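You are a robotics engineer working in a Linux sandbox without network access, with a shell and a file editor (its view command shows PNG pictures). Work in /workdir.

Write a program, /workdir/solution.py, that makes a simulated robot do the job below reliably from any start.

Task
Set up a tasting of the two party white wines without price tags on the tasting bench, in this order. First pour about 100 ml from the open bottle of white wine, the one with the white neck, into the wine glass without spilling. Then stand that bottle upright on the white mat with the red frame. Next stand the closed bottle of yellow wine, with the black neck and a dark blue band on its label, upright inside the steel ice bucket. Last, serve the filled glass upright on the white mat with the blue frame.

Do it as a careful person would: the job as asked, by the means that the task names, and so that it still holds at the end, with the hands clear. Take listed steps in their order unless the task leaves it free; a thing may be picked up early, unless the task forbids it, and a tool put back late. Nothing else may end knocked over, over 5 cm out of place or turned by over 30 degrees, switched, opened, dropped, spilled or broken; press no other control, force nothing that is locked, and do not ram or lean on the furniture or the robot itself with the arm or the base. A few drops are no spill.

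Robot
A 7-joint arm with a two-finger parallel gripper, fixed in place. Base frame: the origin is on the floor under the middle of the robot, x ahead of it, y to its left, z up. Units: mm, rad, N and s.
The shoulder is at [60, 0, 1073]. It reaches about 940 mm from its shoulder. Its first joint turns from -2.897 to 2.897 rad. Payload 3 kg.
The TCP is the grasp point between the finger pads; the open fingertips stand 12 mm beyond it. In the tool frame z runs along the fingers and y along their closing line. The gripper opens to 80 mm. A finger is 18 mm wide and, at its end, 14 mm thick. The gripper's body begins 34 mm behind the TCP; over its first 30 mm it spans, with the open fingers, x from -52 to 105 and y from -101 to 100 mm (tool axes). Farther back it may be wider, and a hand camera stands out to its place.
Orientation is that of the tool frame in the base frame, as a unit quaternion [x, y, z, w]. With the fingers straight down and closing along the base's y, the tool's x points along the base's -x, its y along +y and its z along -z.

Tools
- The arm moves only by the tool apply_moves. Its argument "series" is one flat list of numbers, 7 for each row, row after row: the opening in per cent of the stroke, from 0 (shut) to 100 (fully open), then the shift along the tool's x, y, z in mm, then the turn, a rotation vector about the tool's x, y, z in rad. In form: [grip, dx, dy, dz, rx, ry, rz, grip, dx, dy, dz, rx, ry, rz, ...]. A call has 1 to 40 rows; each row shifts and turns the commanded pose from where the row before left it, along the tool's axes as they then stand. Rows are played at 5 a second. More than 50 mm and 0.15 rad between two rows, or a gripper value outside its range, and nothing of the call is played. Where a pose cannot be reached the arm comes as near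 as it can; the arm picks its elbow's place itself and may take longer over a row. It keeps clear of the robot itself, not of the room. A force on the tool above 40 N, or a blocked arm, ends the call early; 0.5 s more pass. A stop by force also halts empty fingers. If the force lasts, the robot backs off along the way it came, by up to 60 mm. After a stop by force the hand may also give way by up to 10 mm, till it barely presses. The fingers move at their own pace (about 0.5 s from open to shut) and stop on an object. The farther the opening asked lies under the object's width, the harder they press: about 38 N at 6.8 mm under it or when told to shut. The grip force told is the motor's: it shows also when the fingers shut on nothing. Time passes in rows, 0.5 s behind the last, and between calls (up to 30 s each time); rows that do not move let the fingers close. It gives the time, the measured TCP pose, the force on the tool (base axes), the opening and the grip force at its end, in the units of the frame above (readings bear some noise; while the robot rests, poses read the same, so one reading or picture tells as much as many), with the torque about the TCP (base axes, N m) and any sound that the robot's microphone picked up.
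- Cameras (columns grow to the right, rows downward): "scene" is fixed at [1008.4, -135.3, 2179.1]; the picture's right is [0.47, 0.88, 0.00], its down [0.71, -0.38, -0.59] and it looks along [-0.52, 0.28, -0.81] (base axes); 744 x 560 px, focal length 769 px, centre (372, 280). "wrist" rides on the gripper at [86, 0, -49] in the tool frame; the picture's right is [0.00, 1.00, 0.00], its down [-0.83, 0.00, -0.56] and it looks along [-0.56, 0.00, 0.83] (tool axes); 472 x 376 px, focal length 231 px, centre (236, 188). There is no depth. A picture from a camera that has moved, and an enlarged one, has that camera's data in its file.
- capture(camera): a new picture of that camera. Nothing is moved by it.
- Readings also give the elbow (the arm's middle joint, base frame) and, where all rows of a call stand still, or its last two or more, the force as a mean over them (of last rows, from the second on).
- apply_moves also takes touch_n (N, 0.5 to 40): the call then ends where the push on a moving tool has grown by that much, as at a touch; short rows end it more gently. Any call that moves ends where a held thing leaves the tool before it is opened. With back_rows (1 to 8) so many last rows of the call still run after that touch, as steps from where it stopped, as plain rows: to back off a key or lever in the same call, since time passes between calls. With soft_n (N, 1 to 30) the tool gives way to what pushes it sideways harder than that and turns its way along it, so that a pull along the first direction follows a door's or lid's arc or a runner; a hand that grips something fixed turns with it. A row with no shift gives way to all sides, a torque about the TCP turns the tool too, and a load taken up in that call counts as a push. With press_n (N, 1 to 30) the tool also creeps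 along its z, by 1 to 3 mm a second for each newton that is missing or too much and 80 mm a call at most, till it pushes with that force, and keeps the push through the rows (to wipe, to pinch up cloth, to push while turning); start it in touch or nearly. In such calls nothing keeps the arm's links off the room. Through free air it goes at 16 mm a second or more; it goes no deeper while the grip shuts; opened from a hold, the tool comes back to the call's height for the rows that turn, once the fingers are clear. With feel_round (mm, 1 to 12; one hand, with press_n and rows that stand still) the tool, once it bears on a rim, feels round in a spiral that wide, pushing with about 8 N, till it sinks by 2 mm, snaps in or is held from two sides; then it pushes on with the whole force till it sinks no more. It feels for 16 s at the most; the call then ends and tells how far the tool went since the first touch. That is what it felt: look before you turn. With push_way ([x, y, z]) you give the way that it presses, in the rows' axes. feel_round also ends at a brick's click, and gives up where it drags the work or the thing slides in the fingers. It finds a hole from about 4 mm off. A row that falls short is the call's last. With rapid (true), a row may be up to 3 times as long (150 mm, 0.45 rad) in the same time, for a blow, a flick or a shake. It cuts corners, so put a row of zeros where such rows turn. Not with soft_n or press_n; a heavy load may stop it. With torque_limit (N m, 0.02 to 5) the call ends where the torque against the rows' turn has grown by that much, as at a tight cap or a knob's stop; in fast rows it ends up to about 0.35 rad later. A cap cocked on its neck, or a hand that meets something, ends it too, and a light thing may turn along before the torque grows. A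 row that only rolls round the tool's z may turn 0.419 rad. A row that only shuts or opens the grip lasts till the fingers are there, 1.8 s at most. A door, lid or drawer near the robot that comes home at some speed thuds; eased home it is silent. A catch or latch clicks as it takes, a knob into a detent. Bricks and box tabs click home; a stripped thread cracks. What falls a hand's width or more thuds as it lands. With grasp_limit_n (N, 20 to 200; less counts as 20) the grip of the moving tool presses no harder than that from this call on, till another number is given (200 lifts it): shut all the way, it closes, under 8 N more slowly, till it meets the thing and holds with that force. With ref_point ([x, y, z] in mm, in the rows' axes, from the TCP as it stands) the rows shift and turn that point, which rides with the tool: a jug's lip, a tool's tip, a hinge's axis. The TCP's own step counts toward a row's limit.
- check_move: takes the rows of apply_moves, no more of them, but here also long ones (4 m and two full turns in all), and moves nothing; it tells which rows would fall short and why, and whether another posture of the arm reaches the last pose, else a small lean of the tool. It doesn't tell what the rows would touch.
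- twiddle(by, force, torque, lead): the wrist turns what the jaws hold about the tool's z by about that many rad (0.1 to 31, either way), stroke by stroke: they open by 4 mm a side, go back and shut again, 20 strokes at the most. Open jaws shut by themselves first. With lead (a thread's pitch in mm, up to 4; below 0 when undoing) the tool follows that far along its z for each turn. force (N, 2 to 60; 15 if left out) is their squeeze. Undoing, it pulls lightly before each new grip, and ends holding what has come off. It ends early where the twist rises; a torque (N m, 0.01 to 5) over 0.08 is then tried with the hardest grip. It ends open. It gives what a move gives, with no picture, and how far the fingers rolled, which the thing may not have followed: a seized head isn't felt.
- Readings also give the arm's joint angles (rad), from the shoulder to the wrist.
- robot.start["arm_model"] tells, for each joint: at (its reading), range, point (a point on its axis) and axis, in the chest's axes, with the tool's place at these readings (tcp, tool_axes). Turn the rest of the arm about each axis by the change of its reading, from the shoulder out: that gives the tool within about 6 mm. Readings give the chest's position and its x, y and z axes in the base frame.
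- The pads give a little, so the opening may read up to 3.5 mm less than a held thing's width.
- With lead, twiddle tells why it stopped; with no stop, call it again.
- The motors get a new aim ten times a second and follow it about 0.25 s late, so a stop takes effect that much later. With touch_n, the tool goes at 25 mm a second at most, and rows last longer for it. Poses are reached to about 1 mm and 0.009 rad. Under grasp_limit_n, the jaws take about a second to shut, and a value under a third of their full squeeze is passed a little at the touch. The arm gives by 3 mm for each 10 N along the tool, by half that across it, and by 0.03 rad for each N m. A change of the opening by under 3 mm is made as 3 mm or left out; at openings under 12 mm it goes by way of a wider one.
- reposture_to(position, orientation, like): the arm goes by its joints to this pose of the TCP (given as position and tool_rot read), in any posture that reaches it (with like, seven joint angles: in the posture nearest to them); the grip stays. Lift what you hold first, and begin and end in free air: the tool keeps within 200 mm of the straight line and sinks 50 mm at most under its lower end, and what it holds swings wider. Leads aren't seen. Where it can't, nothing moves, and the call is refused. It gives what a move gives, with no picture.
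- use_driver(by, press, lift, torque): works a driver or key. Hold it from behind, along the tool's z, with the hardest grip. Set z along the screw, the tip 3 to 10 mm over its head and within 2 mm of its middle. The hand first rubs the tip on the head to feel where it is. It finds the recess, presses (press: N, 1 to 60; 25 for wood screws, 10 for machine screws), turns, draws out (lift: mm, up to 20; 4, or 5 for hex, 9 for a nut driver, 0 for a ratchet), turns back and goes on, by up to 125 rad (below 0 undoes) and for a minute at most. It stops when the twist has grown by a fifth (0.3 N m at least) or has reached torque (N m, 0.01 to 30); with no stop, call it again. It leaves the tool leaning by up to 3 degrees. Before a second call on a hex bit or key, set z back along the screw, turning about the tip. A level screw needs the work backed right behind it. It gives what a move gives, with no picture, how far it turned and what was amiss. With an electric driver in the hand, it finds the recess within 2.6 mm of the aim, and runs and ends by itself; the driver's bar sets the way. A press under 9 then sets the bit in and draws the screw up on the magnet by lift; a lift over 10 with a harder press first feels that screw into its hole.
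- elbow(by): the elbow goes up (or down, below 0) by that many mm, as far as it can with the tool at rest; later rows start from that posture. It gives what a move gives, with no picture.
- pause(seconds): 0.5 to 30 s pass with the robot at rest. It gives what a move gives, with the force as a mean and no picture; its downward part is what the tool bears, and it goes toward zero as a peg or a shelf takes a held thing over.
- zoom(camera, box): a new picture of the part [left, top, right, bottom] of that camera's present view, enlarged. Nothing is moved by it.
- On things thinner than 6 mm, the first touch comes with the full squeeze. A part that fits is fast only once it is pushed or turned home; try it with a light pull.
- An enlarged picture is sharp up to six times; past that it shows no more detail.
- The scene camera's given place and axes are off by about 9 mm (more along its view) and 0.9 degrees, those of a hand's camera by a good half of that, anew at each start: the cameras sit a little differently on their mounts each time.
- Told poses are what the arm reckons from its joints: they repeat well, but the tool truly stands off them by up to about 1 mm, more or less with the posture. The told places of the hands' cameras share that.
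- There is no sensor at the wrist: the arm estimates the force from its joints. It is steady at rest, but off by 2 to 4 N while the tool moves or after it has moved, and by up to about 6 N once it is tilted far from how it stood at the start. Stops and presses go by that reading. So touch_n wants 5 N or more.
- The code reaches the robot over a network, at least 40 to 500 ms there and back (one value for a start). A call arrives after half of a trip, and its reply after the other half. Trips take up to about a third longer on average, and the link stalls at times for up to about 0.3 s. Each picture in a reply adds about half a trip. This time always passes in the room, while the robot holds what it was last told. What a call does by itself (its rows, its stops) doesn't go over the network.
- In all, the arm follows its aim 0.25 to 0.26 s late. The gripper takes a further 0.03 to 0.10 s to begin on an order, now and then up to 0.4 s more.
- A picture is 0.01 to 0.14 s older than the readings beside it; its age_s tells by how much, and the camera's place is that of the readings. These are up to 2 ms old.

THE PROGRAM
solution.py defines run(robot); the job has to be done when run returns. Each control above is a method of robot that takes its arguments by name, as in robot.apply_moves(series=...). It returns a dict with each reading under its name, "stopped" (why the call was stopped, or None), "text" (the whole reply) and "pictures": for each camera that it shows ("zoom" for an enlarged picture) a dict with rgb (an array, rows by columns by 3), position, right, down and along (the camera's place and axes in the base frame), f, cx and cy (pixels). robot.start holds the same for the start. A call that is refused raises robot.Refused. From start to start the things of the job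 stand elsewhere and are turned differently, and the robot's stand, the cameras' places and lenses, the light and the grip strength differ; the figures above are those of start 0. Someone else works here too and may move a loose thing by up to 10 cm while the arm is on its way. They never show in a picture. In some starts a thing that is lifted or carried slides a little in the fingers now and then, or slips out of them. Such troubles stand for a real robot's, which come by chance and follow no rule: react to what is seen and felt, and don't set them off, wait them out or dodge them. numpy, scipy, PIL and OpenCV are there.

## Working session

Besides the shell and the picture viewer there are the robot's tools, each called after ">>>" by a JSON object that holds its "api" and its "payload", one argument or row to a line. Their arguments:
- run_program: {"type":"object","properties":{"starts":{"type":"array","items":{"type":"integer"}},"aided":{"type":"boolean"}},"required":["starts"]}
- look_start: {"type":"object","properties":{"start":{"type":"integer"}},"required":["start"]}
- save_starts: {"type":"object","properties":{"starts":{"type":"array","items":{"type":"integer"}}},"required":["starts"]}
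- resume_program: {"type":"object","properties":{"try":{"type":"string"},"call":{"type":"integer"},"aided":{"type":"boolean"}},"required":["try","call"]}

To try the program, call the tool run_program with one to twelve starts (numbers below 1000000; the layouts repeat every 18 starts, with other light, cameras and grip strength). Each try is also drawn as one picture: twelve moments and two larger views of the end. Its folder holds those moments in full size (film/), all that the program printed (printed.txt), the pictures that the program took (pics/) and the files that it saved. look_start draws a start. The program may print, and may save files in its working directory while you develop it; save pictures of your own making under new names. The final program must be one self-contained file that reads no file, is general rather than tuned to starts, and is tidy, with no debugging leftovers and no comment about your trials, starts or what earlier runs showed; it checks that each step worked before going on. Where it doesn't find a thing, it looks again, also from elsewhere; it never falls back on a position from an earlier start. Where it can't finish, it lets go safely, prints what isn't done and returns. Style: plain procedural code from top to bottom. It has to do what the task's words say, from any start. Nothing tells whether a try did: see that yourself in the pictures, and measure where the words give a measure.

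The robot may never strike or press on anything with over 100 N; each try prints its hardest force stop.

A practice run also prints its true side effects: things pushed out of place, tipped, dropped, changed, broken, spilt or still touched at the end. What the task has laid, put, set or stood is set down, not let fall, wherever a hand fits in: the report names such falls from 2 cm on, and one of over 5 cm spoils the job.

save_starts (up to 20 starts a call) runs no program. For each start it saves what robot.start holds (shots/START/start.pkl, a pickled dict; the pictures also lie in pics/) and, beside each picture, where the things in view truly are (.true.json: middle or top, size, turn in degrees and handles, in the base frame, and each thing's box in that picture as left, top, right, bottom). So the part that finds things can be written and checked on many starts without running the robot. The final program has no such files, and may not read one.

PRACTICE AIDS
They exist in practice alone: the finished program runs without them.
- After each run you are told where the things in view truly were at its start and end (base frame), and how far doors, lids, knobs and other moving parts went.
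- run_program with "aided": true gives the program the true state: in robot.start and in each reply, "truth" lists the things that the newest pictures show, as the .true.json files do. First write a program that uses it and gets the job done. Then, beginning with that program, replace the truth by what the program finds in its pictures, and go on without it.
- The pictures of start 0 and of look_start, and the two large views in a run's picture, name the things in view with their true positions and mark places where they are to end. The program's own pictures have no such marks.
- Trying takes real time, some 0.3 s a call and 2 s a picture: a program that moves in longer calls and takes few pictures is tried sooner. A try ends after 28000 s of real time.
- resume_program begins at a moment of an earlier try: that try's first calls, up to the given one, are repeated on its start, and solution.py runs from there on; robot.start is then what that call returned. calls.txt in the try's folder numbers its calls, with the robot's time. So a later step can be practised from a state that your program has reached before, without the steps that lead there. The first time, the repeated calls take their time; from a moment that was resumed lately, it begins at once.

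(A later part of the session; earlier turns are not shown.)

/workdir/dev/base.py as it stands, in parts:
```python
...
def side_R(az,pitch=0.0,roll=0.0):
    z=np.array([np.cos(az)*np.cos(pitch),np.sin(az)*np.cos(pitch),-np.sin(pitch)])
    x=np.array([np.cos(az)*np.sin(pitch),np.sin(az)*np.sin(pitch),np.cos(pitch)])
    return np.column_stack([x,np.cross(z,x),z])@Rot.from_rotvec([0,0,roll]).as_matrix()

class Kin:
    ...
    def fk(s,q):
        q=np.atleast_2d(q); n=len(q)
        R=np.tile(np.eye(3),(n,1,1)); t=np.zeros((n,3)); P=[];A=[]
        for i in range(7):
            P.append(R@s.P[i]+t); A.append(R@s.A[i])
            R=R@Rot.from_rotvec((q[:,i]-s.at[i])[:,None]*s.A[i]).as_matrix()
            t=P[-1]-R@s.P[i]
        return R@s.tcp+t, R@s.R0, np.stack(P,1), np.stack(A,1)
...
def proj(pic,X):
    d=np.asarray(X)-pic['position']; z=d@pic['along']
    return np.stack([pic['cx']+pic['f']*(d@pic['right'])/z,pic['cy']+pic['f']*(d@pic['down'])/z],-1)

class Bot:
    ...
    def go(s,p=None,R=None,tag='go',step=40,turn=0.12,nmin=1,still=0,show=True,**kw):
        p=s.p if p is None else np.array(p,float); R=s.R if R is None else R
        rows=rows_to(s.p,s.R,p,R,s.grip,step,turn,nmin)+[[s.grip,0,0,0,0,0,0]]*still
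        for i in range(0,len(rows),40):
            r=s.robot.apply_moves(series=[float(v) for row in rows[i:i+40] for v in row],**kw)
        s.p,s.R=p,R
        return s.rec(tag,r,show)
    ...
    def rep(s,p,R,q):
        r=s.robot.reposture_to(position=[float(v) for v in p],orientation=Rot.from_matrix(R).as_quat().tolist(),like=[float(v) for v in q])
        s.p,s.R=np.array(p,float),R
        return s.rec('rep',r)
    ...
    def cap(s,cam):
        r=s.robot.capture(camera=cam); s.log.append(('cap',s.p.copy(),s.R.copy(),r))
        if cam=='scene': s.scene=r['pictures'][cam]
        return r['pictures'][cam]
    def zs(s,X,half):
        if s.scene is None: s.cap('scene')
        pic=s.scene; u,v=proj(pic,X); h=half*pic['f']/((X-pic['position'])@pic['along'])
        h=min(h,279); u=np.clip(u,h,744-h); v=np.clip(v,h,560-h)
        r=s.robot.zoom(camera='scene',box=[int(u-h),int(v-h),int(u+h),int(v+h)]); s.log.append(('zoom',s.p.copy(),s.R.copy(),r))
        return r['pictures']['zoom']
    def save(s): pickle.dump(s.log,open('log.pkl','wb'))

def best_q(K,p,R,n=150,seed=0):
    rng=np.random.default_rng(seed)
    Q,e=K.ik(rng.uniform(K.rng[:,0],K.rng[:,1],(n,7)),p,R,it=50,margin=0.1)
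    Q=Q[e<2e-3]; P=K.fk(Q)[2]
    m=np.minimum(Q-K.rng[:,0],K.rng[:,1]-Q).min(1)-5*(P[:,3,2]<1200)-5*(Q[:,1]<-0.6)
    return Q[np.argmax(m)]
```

View /workdir/pics/a.png

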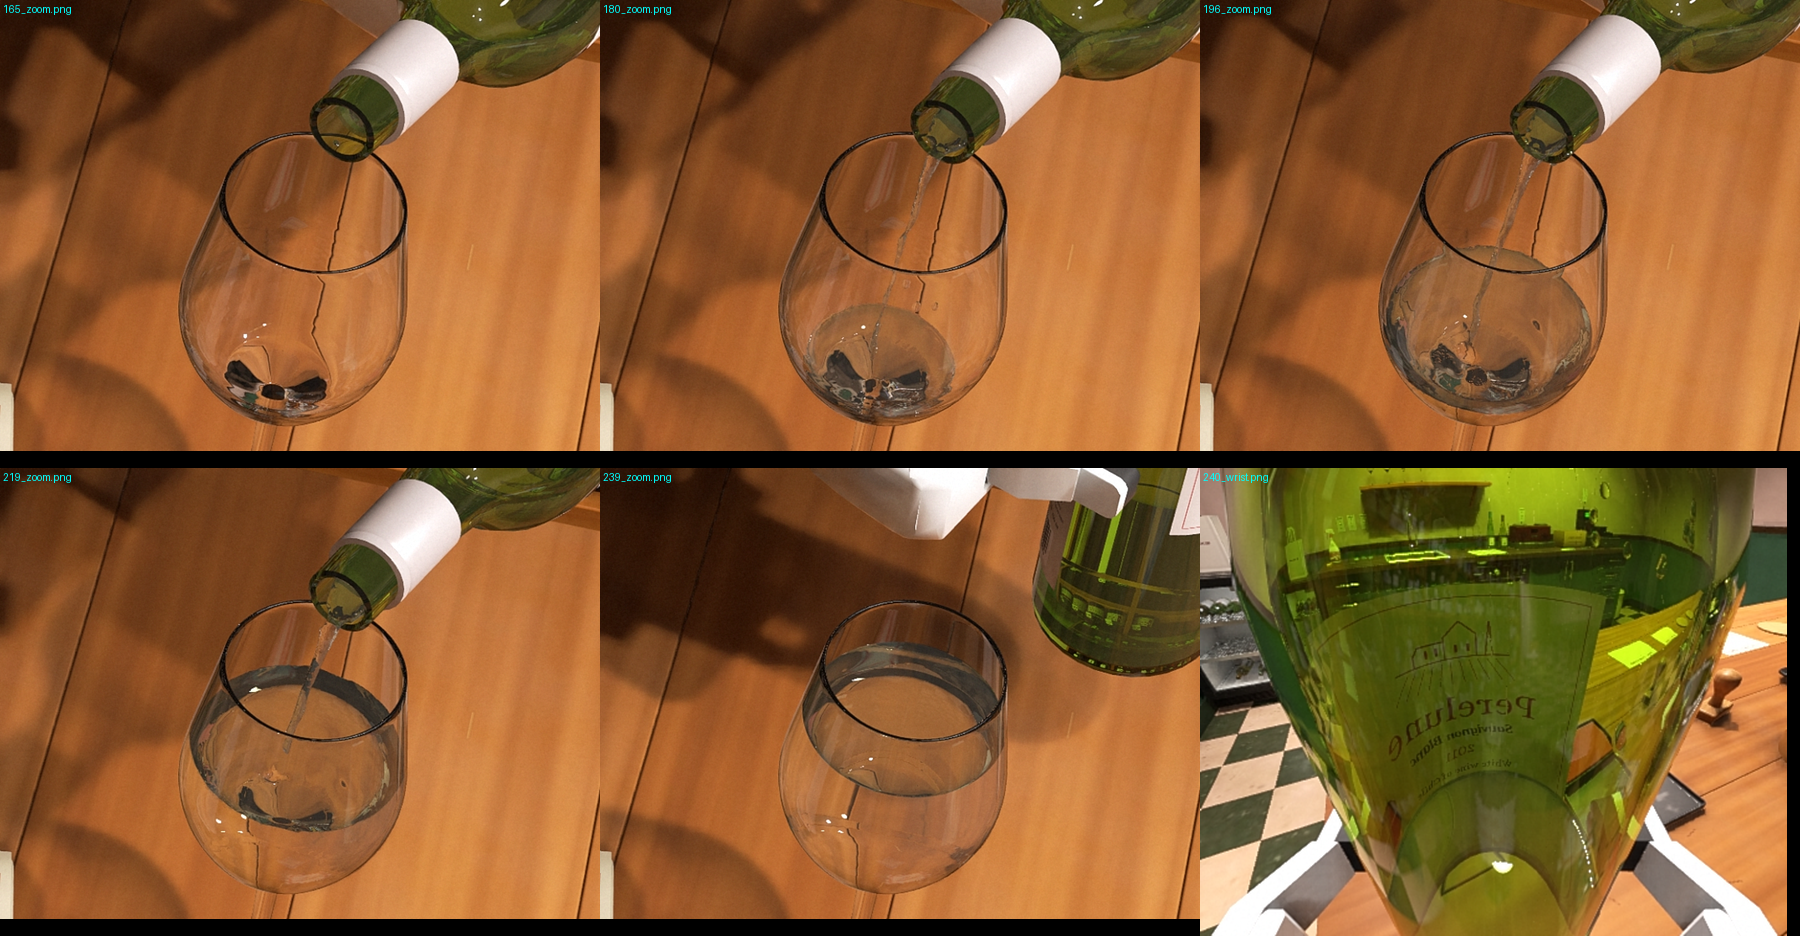

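```bash
cd /workdir; cat >> dev/base.py <<'EOF'
def zoom_w(b,pic,X,half):
    u,v=proj(pic,X); h=half*pic['f']/((X-pic['position'])@pic['along'])
    h=min(h,187); u=np.clip(u,h,472-h); v=np.clip(v,h,376-h)
    r=b.robot.zoom(camera='wrist',box=[int(u-h),int(v-h),int(u+h),int(v+h)]); b.log.append(('zoomw',b.p.copy(),b.R.copy(),r))
    return r['pictures']['zoom']
EOF
cat > dev/p5.py <<'EOF'
def run(robot):
    K=Kin(robot.start); b=Bot(robot)
    B=np.array([187,559,930.]); G=np.array([385,479,930.]); Y=np.array([576,80,930.]); U=np.array([646,308,930.])
    M=[np.array([295,374,932.]),np.array([426,245,932.])]
    def mats():
        pic=b.cap('wrist')
        for m in M:
            u,v=proj(pic,m)
            if 20<u<450 and 20<v<356: zoom_w(b,pic,m,75)
        return pic
    mats()
    for m in M: b.zs(m,90)
    b.go([380,200,1400],side_R(np.radians(60+180),np.pi/2)); mats()
    b.go([330,480,1400],side_R(np.radians(-60+180),np.pi/2)); mats()
    R=side_R(np.radians(22)); z=R[:,2]
    p=np.array([60,500,1350.]); b.rep(p,R,best_q(K,p,R))
    b.go(B+[0,0,215]-z*170); pic=mats()
    for h in (60,160,250): zoom_w(b,pic,B+[0,0,h],65)
    b.zs(b.p-z*120,200)
    R=side_R(np.radians(0)); z=R[:,2]
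    b.go(b.p+[0,-80,0],R)
    b.go(G+[0,0,80]-z*160+[0,-60,0]); pic=mats()
    for h in (50,150): zoom_w(b,pic,G+[0,0,h],65)
    b.zs(b.p-z*120,200)
    R=side_R(np.radians(-20)); z=R[:,2]
    b.go([330,330,1100],R); pic=mats(); zoom_w(b,pic,U+[0,0,100],130)
    b.zs(b.p-z*120,200)
    R=side_R(np.radians(-45)); z=R[:,2]
    b.go(Y+[0,0,215]-z*170,R); pic=mats()
    for h in (60,160,250): zoom_w(b,pic,Y+[0,0,h],65)
    b.zs(b.p-z*120,200)
    b.save()
EOF
cat dev/base.py dev/p5.py > solution.py
```

```text
(no output)
```

>>> {"api": "run_program", "payload": {
  "starts": [0],
  "aided": true
}}

```text
start 0: the program ran to its end; ended at 27 s after 42 calls; force stops 0; side effects: none; picture: runs/007_start0/film.png
truly, at the start (base frame, mm): white wine bottle middle [187.0, 559.0, 1076.0], turned 136.0 degrees; wine glass middle [385.0, 479.0, 1032.0], turned -102.0 degrees; beer mat middle [295.0, 374.0, 931.0], turned 57.0 degrees; white wine bottle middle [576.0, 80.0, 1078.0], turned -79.0 degrees; ice bucket top [646.0, 308.0, 934.0], turned 132.0 degrees; beer mat middle [426.0, 245.0, 931.0], turned -83.0 degrees
truly, at the end (base frame, mm): white wine bottle middle [197.0, 564.0, 1076.0], turned 147.0 degrees; wine glass middle [385.0, 479.0, 1032.0], turned -102.0 degrees; white wine bottle middle [576.0, 80.0, 1078.0], turned -79.0 degrees; ice bucket top [646.0, 308.0, 934.0], turned 132.0 degrees; beer mat middle [426.0, 245.0, 931.0], turned -83.0 degrees; ice bucket middle [646.0, 308.0, 1025.0], turned 132.0 degrees; ice bucket handle middle [694.0, 350.0, 1097.0], turned to 93.0 degrees (shut 93.0, open -93.0); rubber stamp middle [722.0, 452.0, 969.0], turned 145.0 degrees; ink pad middle [538.0, 580.0, 938.0],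 turned 135.0 degrees; sponge middle [757.0, -21.0, 946.0]
truly, parts that move: ice bucket handle turns from 93 (shut) to -93 (open) degrees: 93 at the start, 93 to 93 on the way, 93 at the end
go t 3.5 dp [-0.4 -0.5 -0.8] dr [-0.002 -0.001  0.004] F [1.4, 0.6, -2.4] T [-0.11, 0.18, -0.18] w 79.9 0.2 q [1.377, -0.483, -0.51, 1.6, -0.25, 1.96, -0.229]  
go t 8.3 dp [-0.6  0.1  0. ] dr [ 0.002 -0.004 -0.003] F [0.3, 0.5, -1.0] T [0.0, 0.09, -0.2] w 79.9 0.0 q [1.222, 0.248, -0.227, 0.859, 0.059, 2.035, 2.08]  
rep t 14.2 dp [-0.1  0.5 -0.3] dr [-0.004 -0.004  0.002] F [0.1, -2.3, -0.9] T [0.16, 0.07, 0.29] w 79.9 0.0 q [1.799, -0.298, 0.175, 2.142, -1.52, 1.567, -1.3]  
go t 16.0 dp [-0.5 -0.1 -0.3] dr [ 0.001 -0.003  0.   ] F [0.3, -1.3, -0.9] T [-0.01, 0.1, 0.24] w 79.9 0.0 q [1.773, -0.058, 0.3, 2.347, -1.484, 1.651, -0.85]  
go t 18.8 dp [-0.1  9.   0. ] dr [0.    0.003 0.045] F [0.7, -1.9, -1.3] T [0.07, 0.12, 0.21] w 79.9 0.2 q [1.794, -0.024, 0.363, 2.292, -1.196, 1.967, -0.798]  ["out of reach, approached as far as the arm can: row 4 (row 4: the arm would meet the robot's body; short by 9.0 mm and 0.035 rad)"]
go t 20.6 dp [ 0.1 16.9 -1. ] dr [0.    0.    0.045] F [-4.4, -8.3, 3.8] T [0.44, 0.34, 0.87] w 79.9 0.1 q [1.63, 0.122, 0.044, 2.494, -1.524, 1.604, -0.52]  
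go t 23.3 dp [ 3.8 21.1  0.1] dr [-0.     0.     0.042] F [-0.6, -0.8, -0.2] T [-0.05, 0.32, 0.1] w 79.9 0.1 q [1.471, -0.12, -0.061, 2.529, -1.468, 1.672, -0.726]  
go t 25.7 dp [ 8.8 26.7  0.1] dr [-0.001  0.002  0.04 ] F [0.1, -1.2, 0.3] T [-0.12, 0.33, 0.08] w 79.9 0.1 q [1.232, -0.14, -0.232, 2.431, -1.475, 1.723, -0.838]
```

```bash
cd /workdir; python3 - <<'EOF'
import pickle,numpy as np
from PIL import Image, ImageDraw
log=pickle.load(open('runs/007_start0/log.pkl','rb'))
pics=[(i,t,list(r['pictures'].values())[0]) for i,(t,p,R,r) in enumerate(log) if r['pictures']]
w=270;h=205
im=Image.new('RGB',(w*7,h*((len(pics)+6)//7)))
for k,(i,t,p) in enumerate(pics):
    a=Image.fromarray(p['rgb']).resize((w,h),Image.LANCZOS); ImageDraw.Draw(a).text((3,3),f'{i} {t}',fill=(0,255,255)); im.paste(a,(w*(k%7),h*(k//7)))
im.save('pics/a.png')
EOF
```

```text
(no output)
```

View /workdir/pics/a.png

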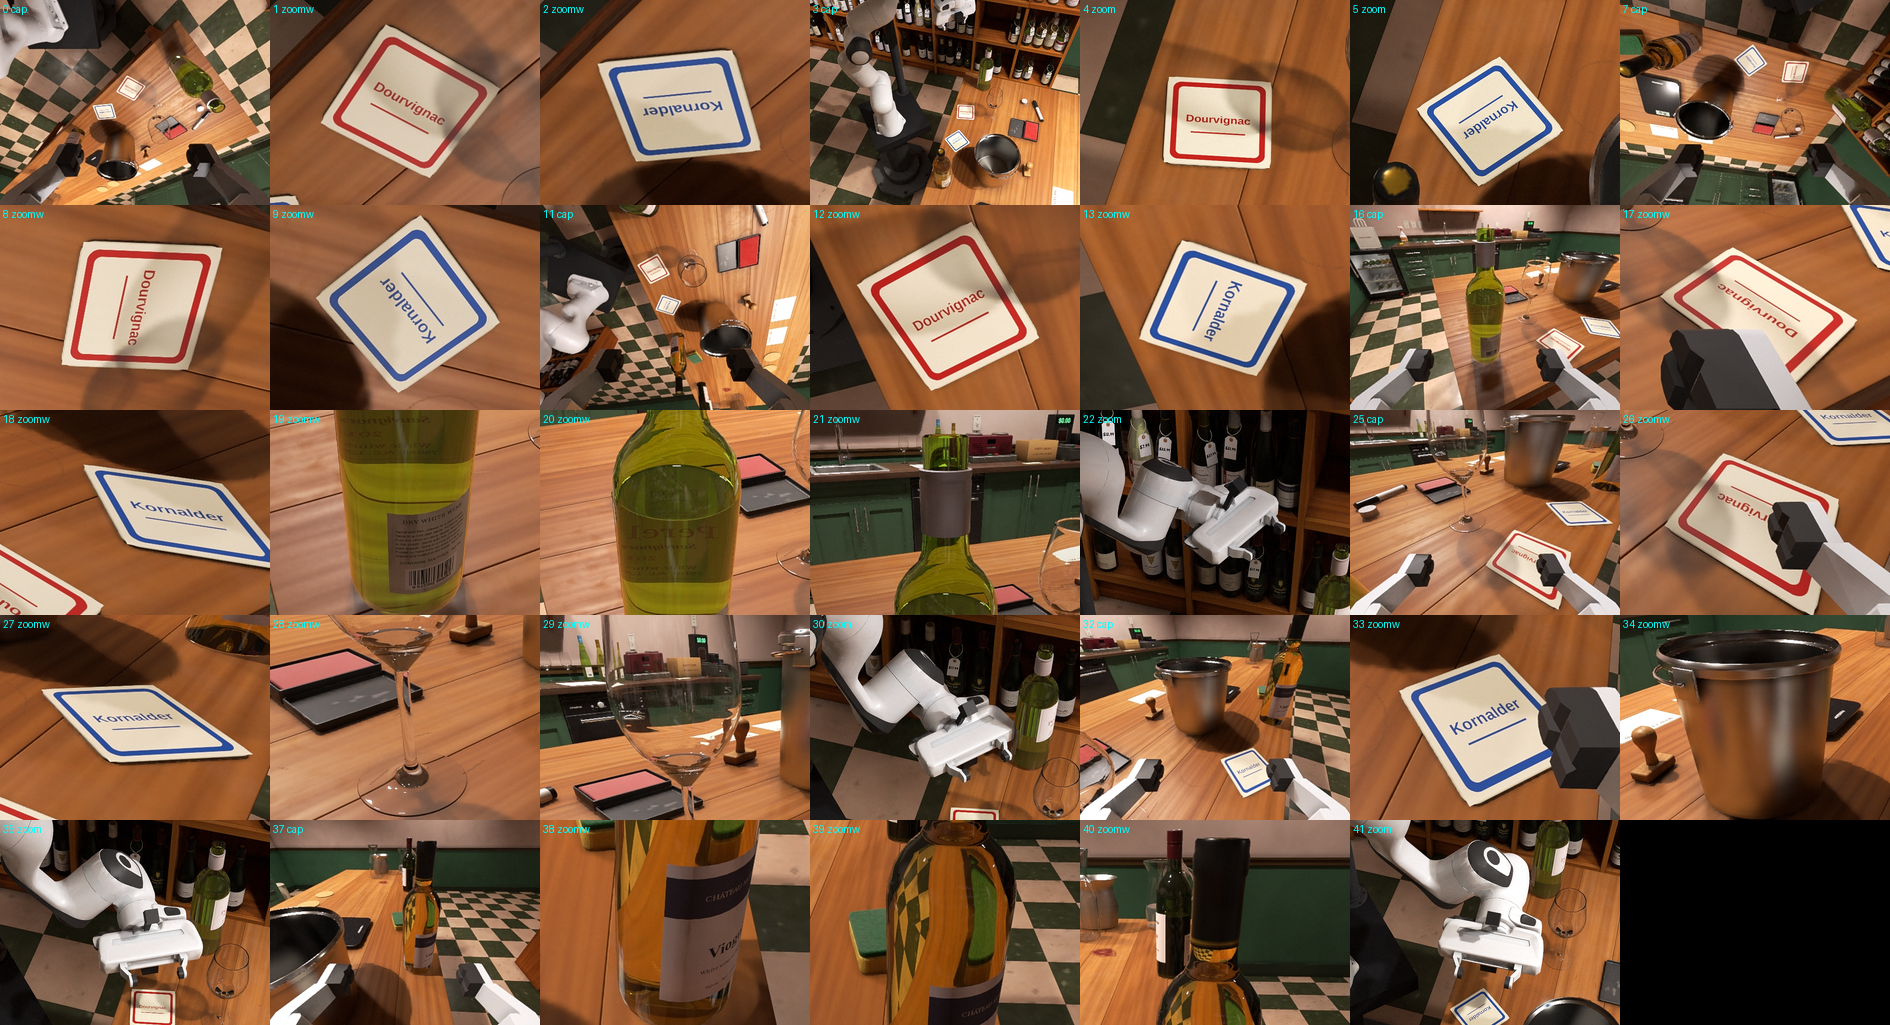

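```bash
cd /workdir; cat > dev/c1.py <<'EOF'
exec(open('dev/base.py').read())
from scipy.optimize import least_squares
from scipy.ndimage import map_coordinates
log=pickle.load(open('runs/007_start0/log.pkl','rb'))
P={i:list(r['pictures'].values())[0] for i,(t,p,R,r) in enumerate(log) if r['pictures']}
def cam(pic,d):
    A=np.column_stack([pic['right'],pic['down'],pic['along']]); B=A@Rot.from_rotvec(d[3:]).as_matrix()
    return dict(pic,position=pic['position']+A@d[:3],right=B[:,0],down=B[:,1],along=B[:,2])
def samp(img,uv): return cv2.remap(img,uv[...,0].astype(np.float32),uv[...,1].astype(np.float32),cv2.INTER_LINEAR)
def matpts(m,loc,z): 
    c,s=np.cos(m[2]),np.sin(m[2]); return np.stack([m[0]+c*loc[...,0]-s*loc[...,1],m[1]+s*loc[...,0]+c*loc[...,1],0*loc[...,0]+z],-1)
use={1:0,2:1,4:0,5:1,8:0,9:1,12:0,13:1,18:1,27:1,33:1,26:0}
x=np.r_[np.zeros(12),295,374,np.radians(57),426,245,np.radians(-83),932,40]
def unpack(x,i): return cam(P[i],x[6:12] if i in(4,5) else x[:6])
N=np.array([[1,0],[0,1],[-1,0],[0,-1.]]); n=np.repeat(N,7,0); t=n[:,::-1]*[1,-1]; al=np.tile(np.linspace(-27,27,7),4)
for it,rg in enumerate([25,8,4,4]):
    meas=[]
    for i,k in use.items():
        c=unpack(x,i); o=np.arange(-rg,rg,0.25)
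        loc=(n*x[19]+t*al[:,None])[:,None]+o[None,:,None]*n[:,None]
        X=matpts(x[12+3*k:15+3*k],loc,x[18]); g=samp(c['rgb'].astype(np.float32),proj(c,X))[...,1]
        from scipy.ndimage import gaussian_filter1d as gf
        g=np.log(gf(g,2,axis=1,mode='nearest')+5); pad=np.pad(g,((0,0),(16,16)),'edge')
        sc=gf(np.minimum(pad[:,:-32],pad[:,32:])-g,3,axis=1)
        j=sc.argmax(1); ok=sc.max(1)>0.3
        meas.append((i,k,ok,proj(c,X[np.arange(28),j])))
    def res(x):
        out=[]
        for i,k,ok,uv in meas:
            c=unpack(x,i); d=c['along']+np.outer((uv[:,0]-c['cx'])/c['f'],c['right'])+np.outer((uv[:,1]-c['cy'])/c['f'],c['down'])
            X=c['position']+d*((x[18]-c['position'][2])/d[:,2:]); m=x[12+3*k:15+3*k]
            nn=matpts([0,0,m[2]],n,0)[:,:2]
            out.append((((X[:,:2]-m[:2])*nn).sum(1)-x[19])[ok])
        return np.r_[np.concatenate(out),x[:3]/5,x[3:6]/0.01,x[6:9]/9,x[9:12]/0.016]
    x=least_squares(res,x,loss='soft_l1',f_scale=0.5,x_scale='jac').x
    print(x[:6],x[6:12],x[12:],np.median(np.abs(res(x))))
ims=[]
def side(ids,C,half,hh):
    out=np.zeros((int(310*3),int(2*half*3),3),np.uint8)
    for i in ids:
        c=unpack(x,i); d=np.array(C)-c['position'][:2]; d/=np.linalg.norm(d); l=np.array([d[1],-d[0]])
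        U,H=np.meshgrid(np.arange(out.shape[1])/3-half,305-np.arange(out.shape[0])/3)
        uv=proj(c,np.stack([C[0]+U*l[0],C[1]+U*l[1],930+H],-1)); im=samp(c['rgb'],uv)
        m=(uv[...,0]>0)&(uv[...,1]>0)&(uv[...,0]<471)&(uv[...,1]<375); out[m]=im[m]
    print(c['position'])
    out=(255*(out/255)**0.7).astype(np.uint8)
    for h in range(0,301,10):
        y=int((305-h)*3); cv2.line(out,(0,y),(8 if h%50 else 20,y),(0,255,255)); 
        if h%50==0: cv2.putText(out,str(h),(22,y+4),0,0.4,(0,255,255))
        for u in range(-int(half//10)*10,half,10): cv2.circle(out,(int((u+half)*3),y),0 if u else 1,(0,255,255),-1)
    return out
im=np.hstack([side([16,19,20,21],[187,559],55,0),side([25,28,29],[385,479],60,0),side([37,38,39,40],[576,80],55,0),side([32,34],[646,308],125,0)])
cv2.imwrite('pics/a.png',im[...,::-1]); np.save('dev/x007.npy',x)
EOF
python3 dev/c1.py
```

```text
[ 0.7    0.505 -1.879  0.003 -0.004  0.004] [ 0.767  1.718 -8.116  0.011 -0.002  0.004] [295.712 373.912   1.    427.018 244.772  -1.452 931.201  39.032] 0.14770209558511027
[ 0.599  0.522 -1.725  0.003 -0.004  0.004] [ 0.843  2.407 -7.747  0.011 -0.002  0.004] [295.726 373.858   0.999 427.109 244.772  -1.452 931.123  39.055] 0.09959990135431696
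[ 0.619  0.385 -1.764  0.002 -0.004  0.004] [ 1.043  2.287 -7.673  0.011 -0.002  0.004] [295.73  373.868   1.    427.039 244.797  -1.453 931.228  39.038] 0.08153042487128204
[ 0.518  0.432 -1.664  0.002 -0.004  0.004] [ 0.767  2.455 -7.261  0.011 -0.002  0.004] [295.753 373.887   1.    427.111 244.826  -1.452 931.165  39.049] 0.055665407464658756
[ -18.609  475.914 1230.477]
[ 173.505  433.011 1096.078]
[ 426.158  260.413 1230.88 ]
[ 284.499  365.191 1186.076]
```

View /workdir/pics/a.png

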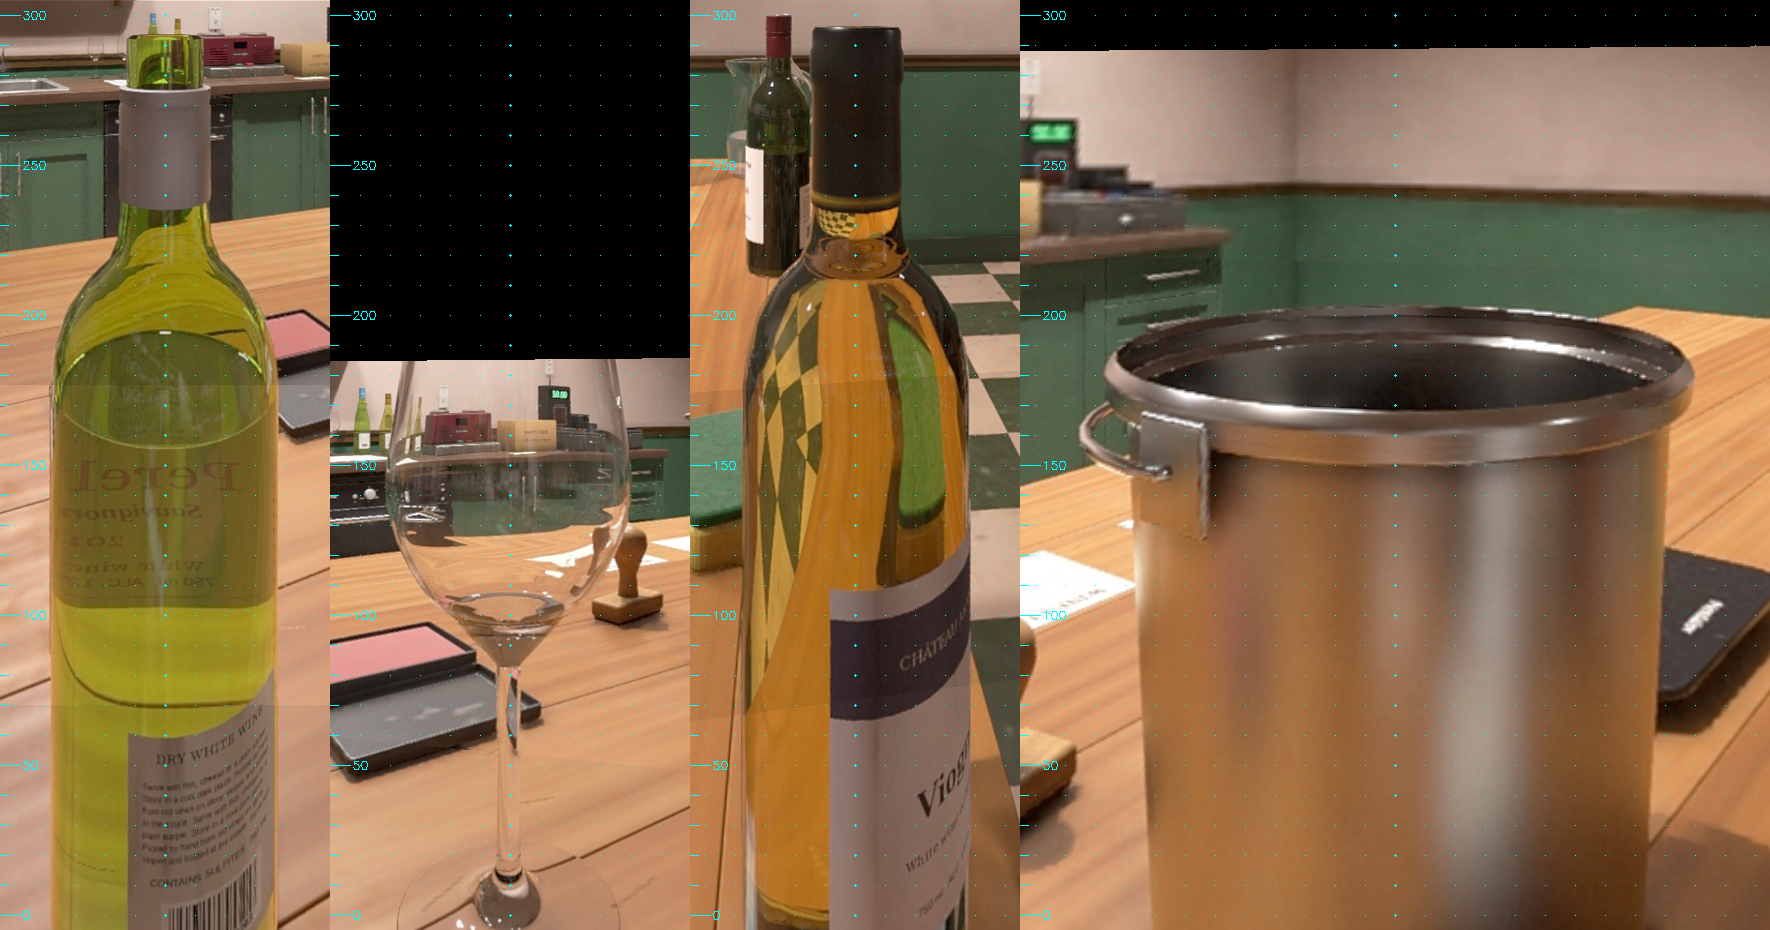

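```bash
cd /workdir; cat > dev/c2.py <<'EOF'
exec(open('dev/base.py').read())
log=pickle.load(open('runs/007_start0/log.pkl','rb')); x=np.load('dev/x007.npy')
K=Kin(pickle.load(open('shots/0/start.pkl','rb')))
def cam(pic,d):
    A=np.column_stack([pic['right'],pic['down'],pic['along']]); B=A@Rot.from_rotvec(d[3:]).as_matrix()
    return dict(pic,position=pic['position']+A@d[:3],right=B[:,0],down=B[:,1],along=B[:,2])
ims=[]
for i in (22,35,41):
    j=i
    while 'joint angles' not in log[j][3]: j-=1
    q=log[j][3]['joint angles']; t,R,P,A=[v[0] for v in K.fk(q)]
    c=cam(log[i][3]['pictures']['zoom'],x[6:12]); im=np.ascontiguousarray(c['rgb'])
    S=[]
    for s in (384,320,260): S.append((P[4]-A[4]*s,62))
    for s,o,r in ((190,45,58),(125,72,46),(60,80,48),(0,78,56)): S.append((P[4]-A[4]*s+A[5]*o,r))
    S+=[(P[4]+A[5]*10,56),(P[4]-A[5]*15,52)]
    for z,r in ((-240,52),(-200,52),(-160,48),(-120,48)): S.append((t+R@[0,0,z],r))
    for X,r in S:
        u=proj(c,X); cv2.circle(im,tuple(u.astype(int)),int(r*c['f']/((X-c['position'])@c['along'])),(0,255,0),1)
    def box(lo,hi,col):
        C=np.array([[a,b,d] for a in(lo[0],hi[0]) for b in (lo[1],hi[1]) for d in (lo[2],hi[2])]); U=proj(c,t+C@R.T).astype(int)
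        for a in range(8):
            for b in (1,2,4):
                if not a&b: cv2.line(im,tuple(U[a]),tuple(U[a|b]),col,1)
    box((-30,-102,-105),(30,102,-34),(255,0,0)); box((72,-15,-75),(108,15,-40),(0,255,255)); box((-25,-100,-160),(25,-40,-105),(255,255,0))
    ims.append(im[:,60:700])
cv2.imwrite('pics/a.png',np.hstack(ims)[...,::-1])
EOF
python3 dev/c2.py
```

```text
(no output)
```

View /workdir/pics/a.png

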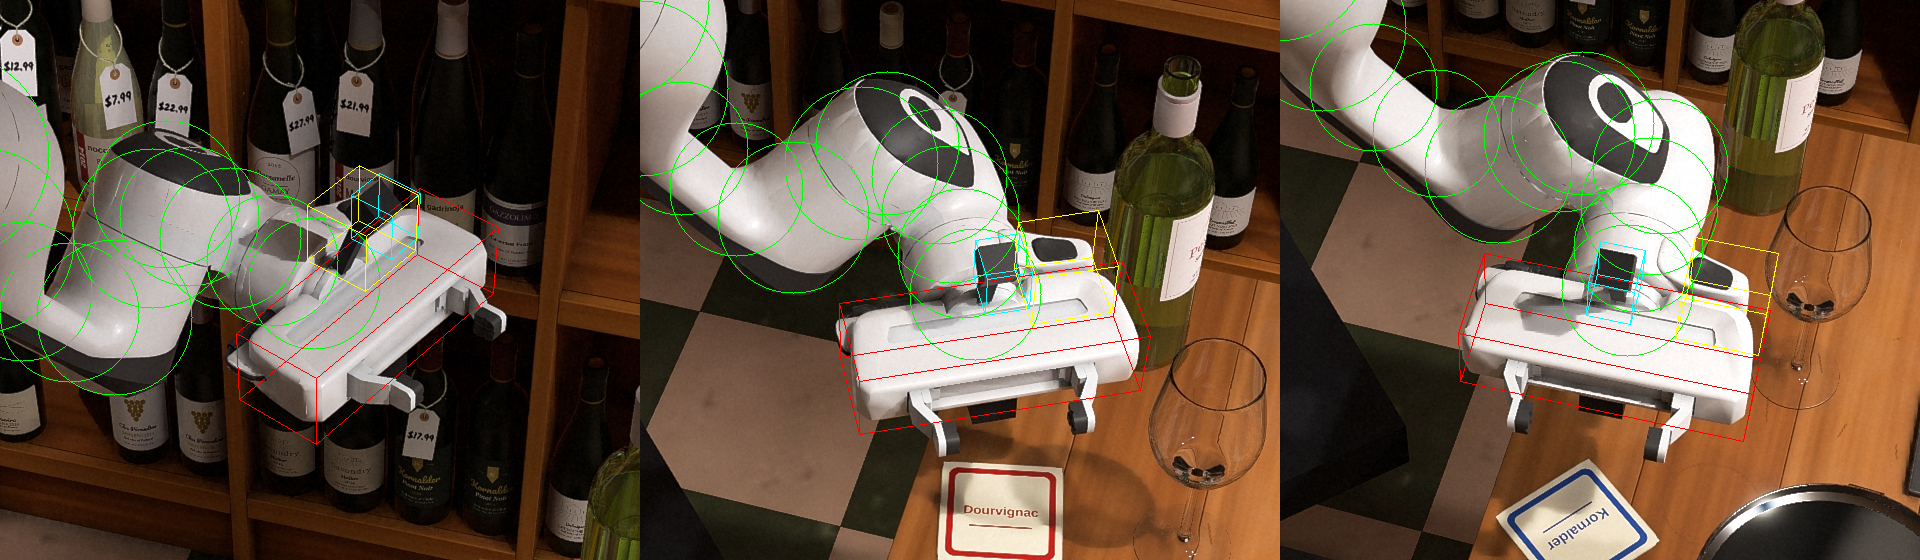

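```bash
cd /workdir; cat > dev/p6.py <<'EOF'
def run(robot):
    K=Kin(robot.start); b=Bot(robot); b.log.append(('start',b.p,b.R,robot.start))
    M=[np.array(t['centre']) for t in robot.start['truth'] if t['name']=='beer mat']
    C=np.mean(M,0)[:2]; S=np.array([60,0.]); rad=np.arctan2(*(C-S)[::-1])
    def mats():
        pic=b.cap('wrist')
        for m in M:
            u,v=proj(pic,m)
            if 20<u<450 and 20<v<356: zoom_w(b,pic,m,75)
    for d in (-65,0,65):
        psi=rad+np.radians(d); xy=C-S-150*np.array([np.cos(psi),np.sin(psi)]); xy*=min(1,470/np.linalg.norm(xy))
        b.go([*(xy+S),1370],side_R(psi+np.pi,np.pi/2),still=1); mats()
    for m in M: b.zs(m,90)
    b.save()
EOF
cat dev/base.py dev/p6.py > solution.py
```

```text
(no output)
```

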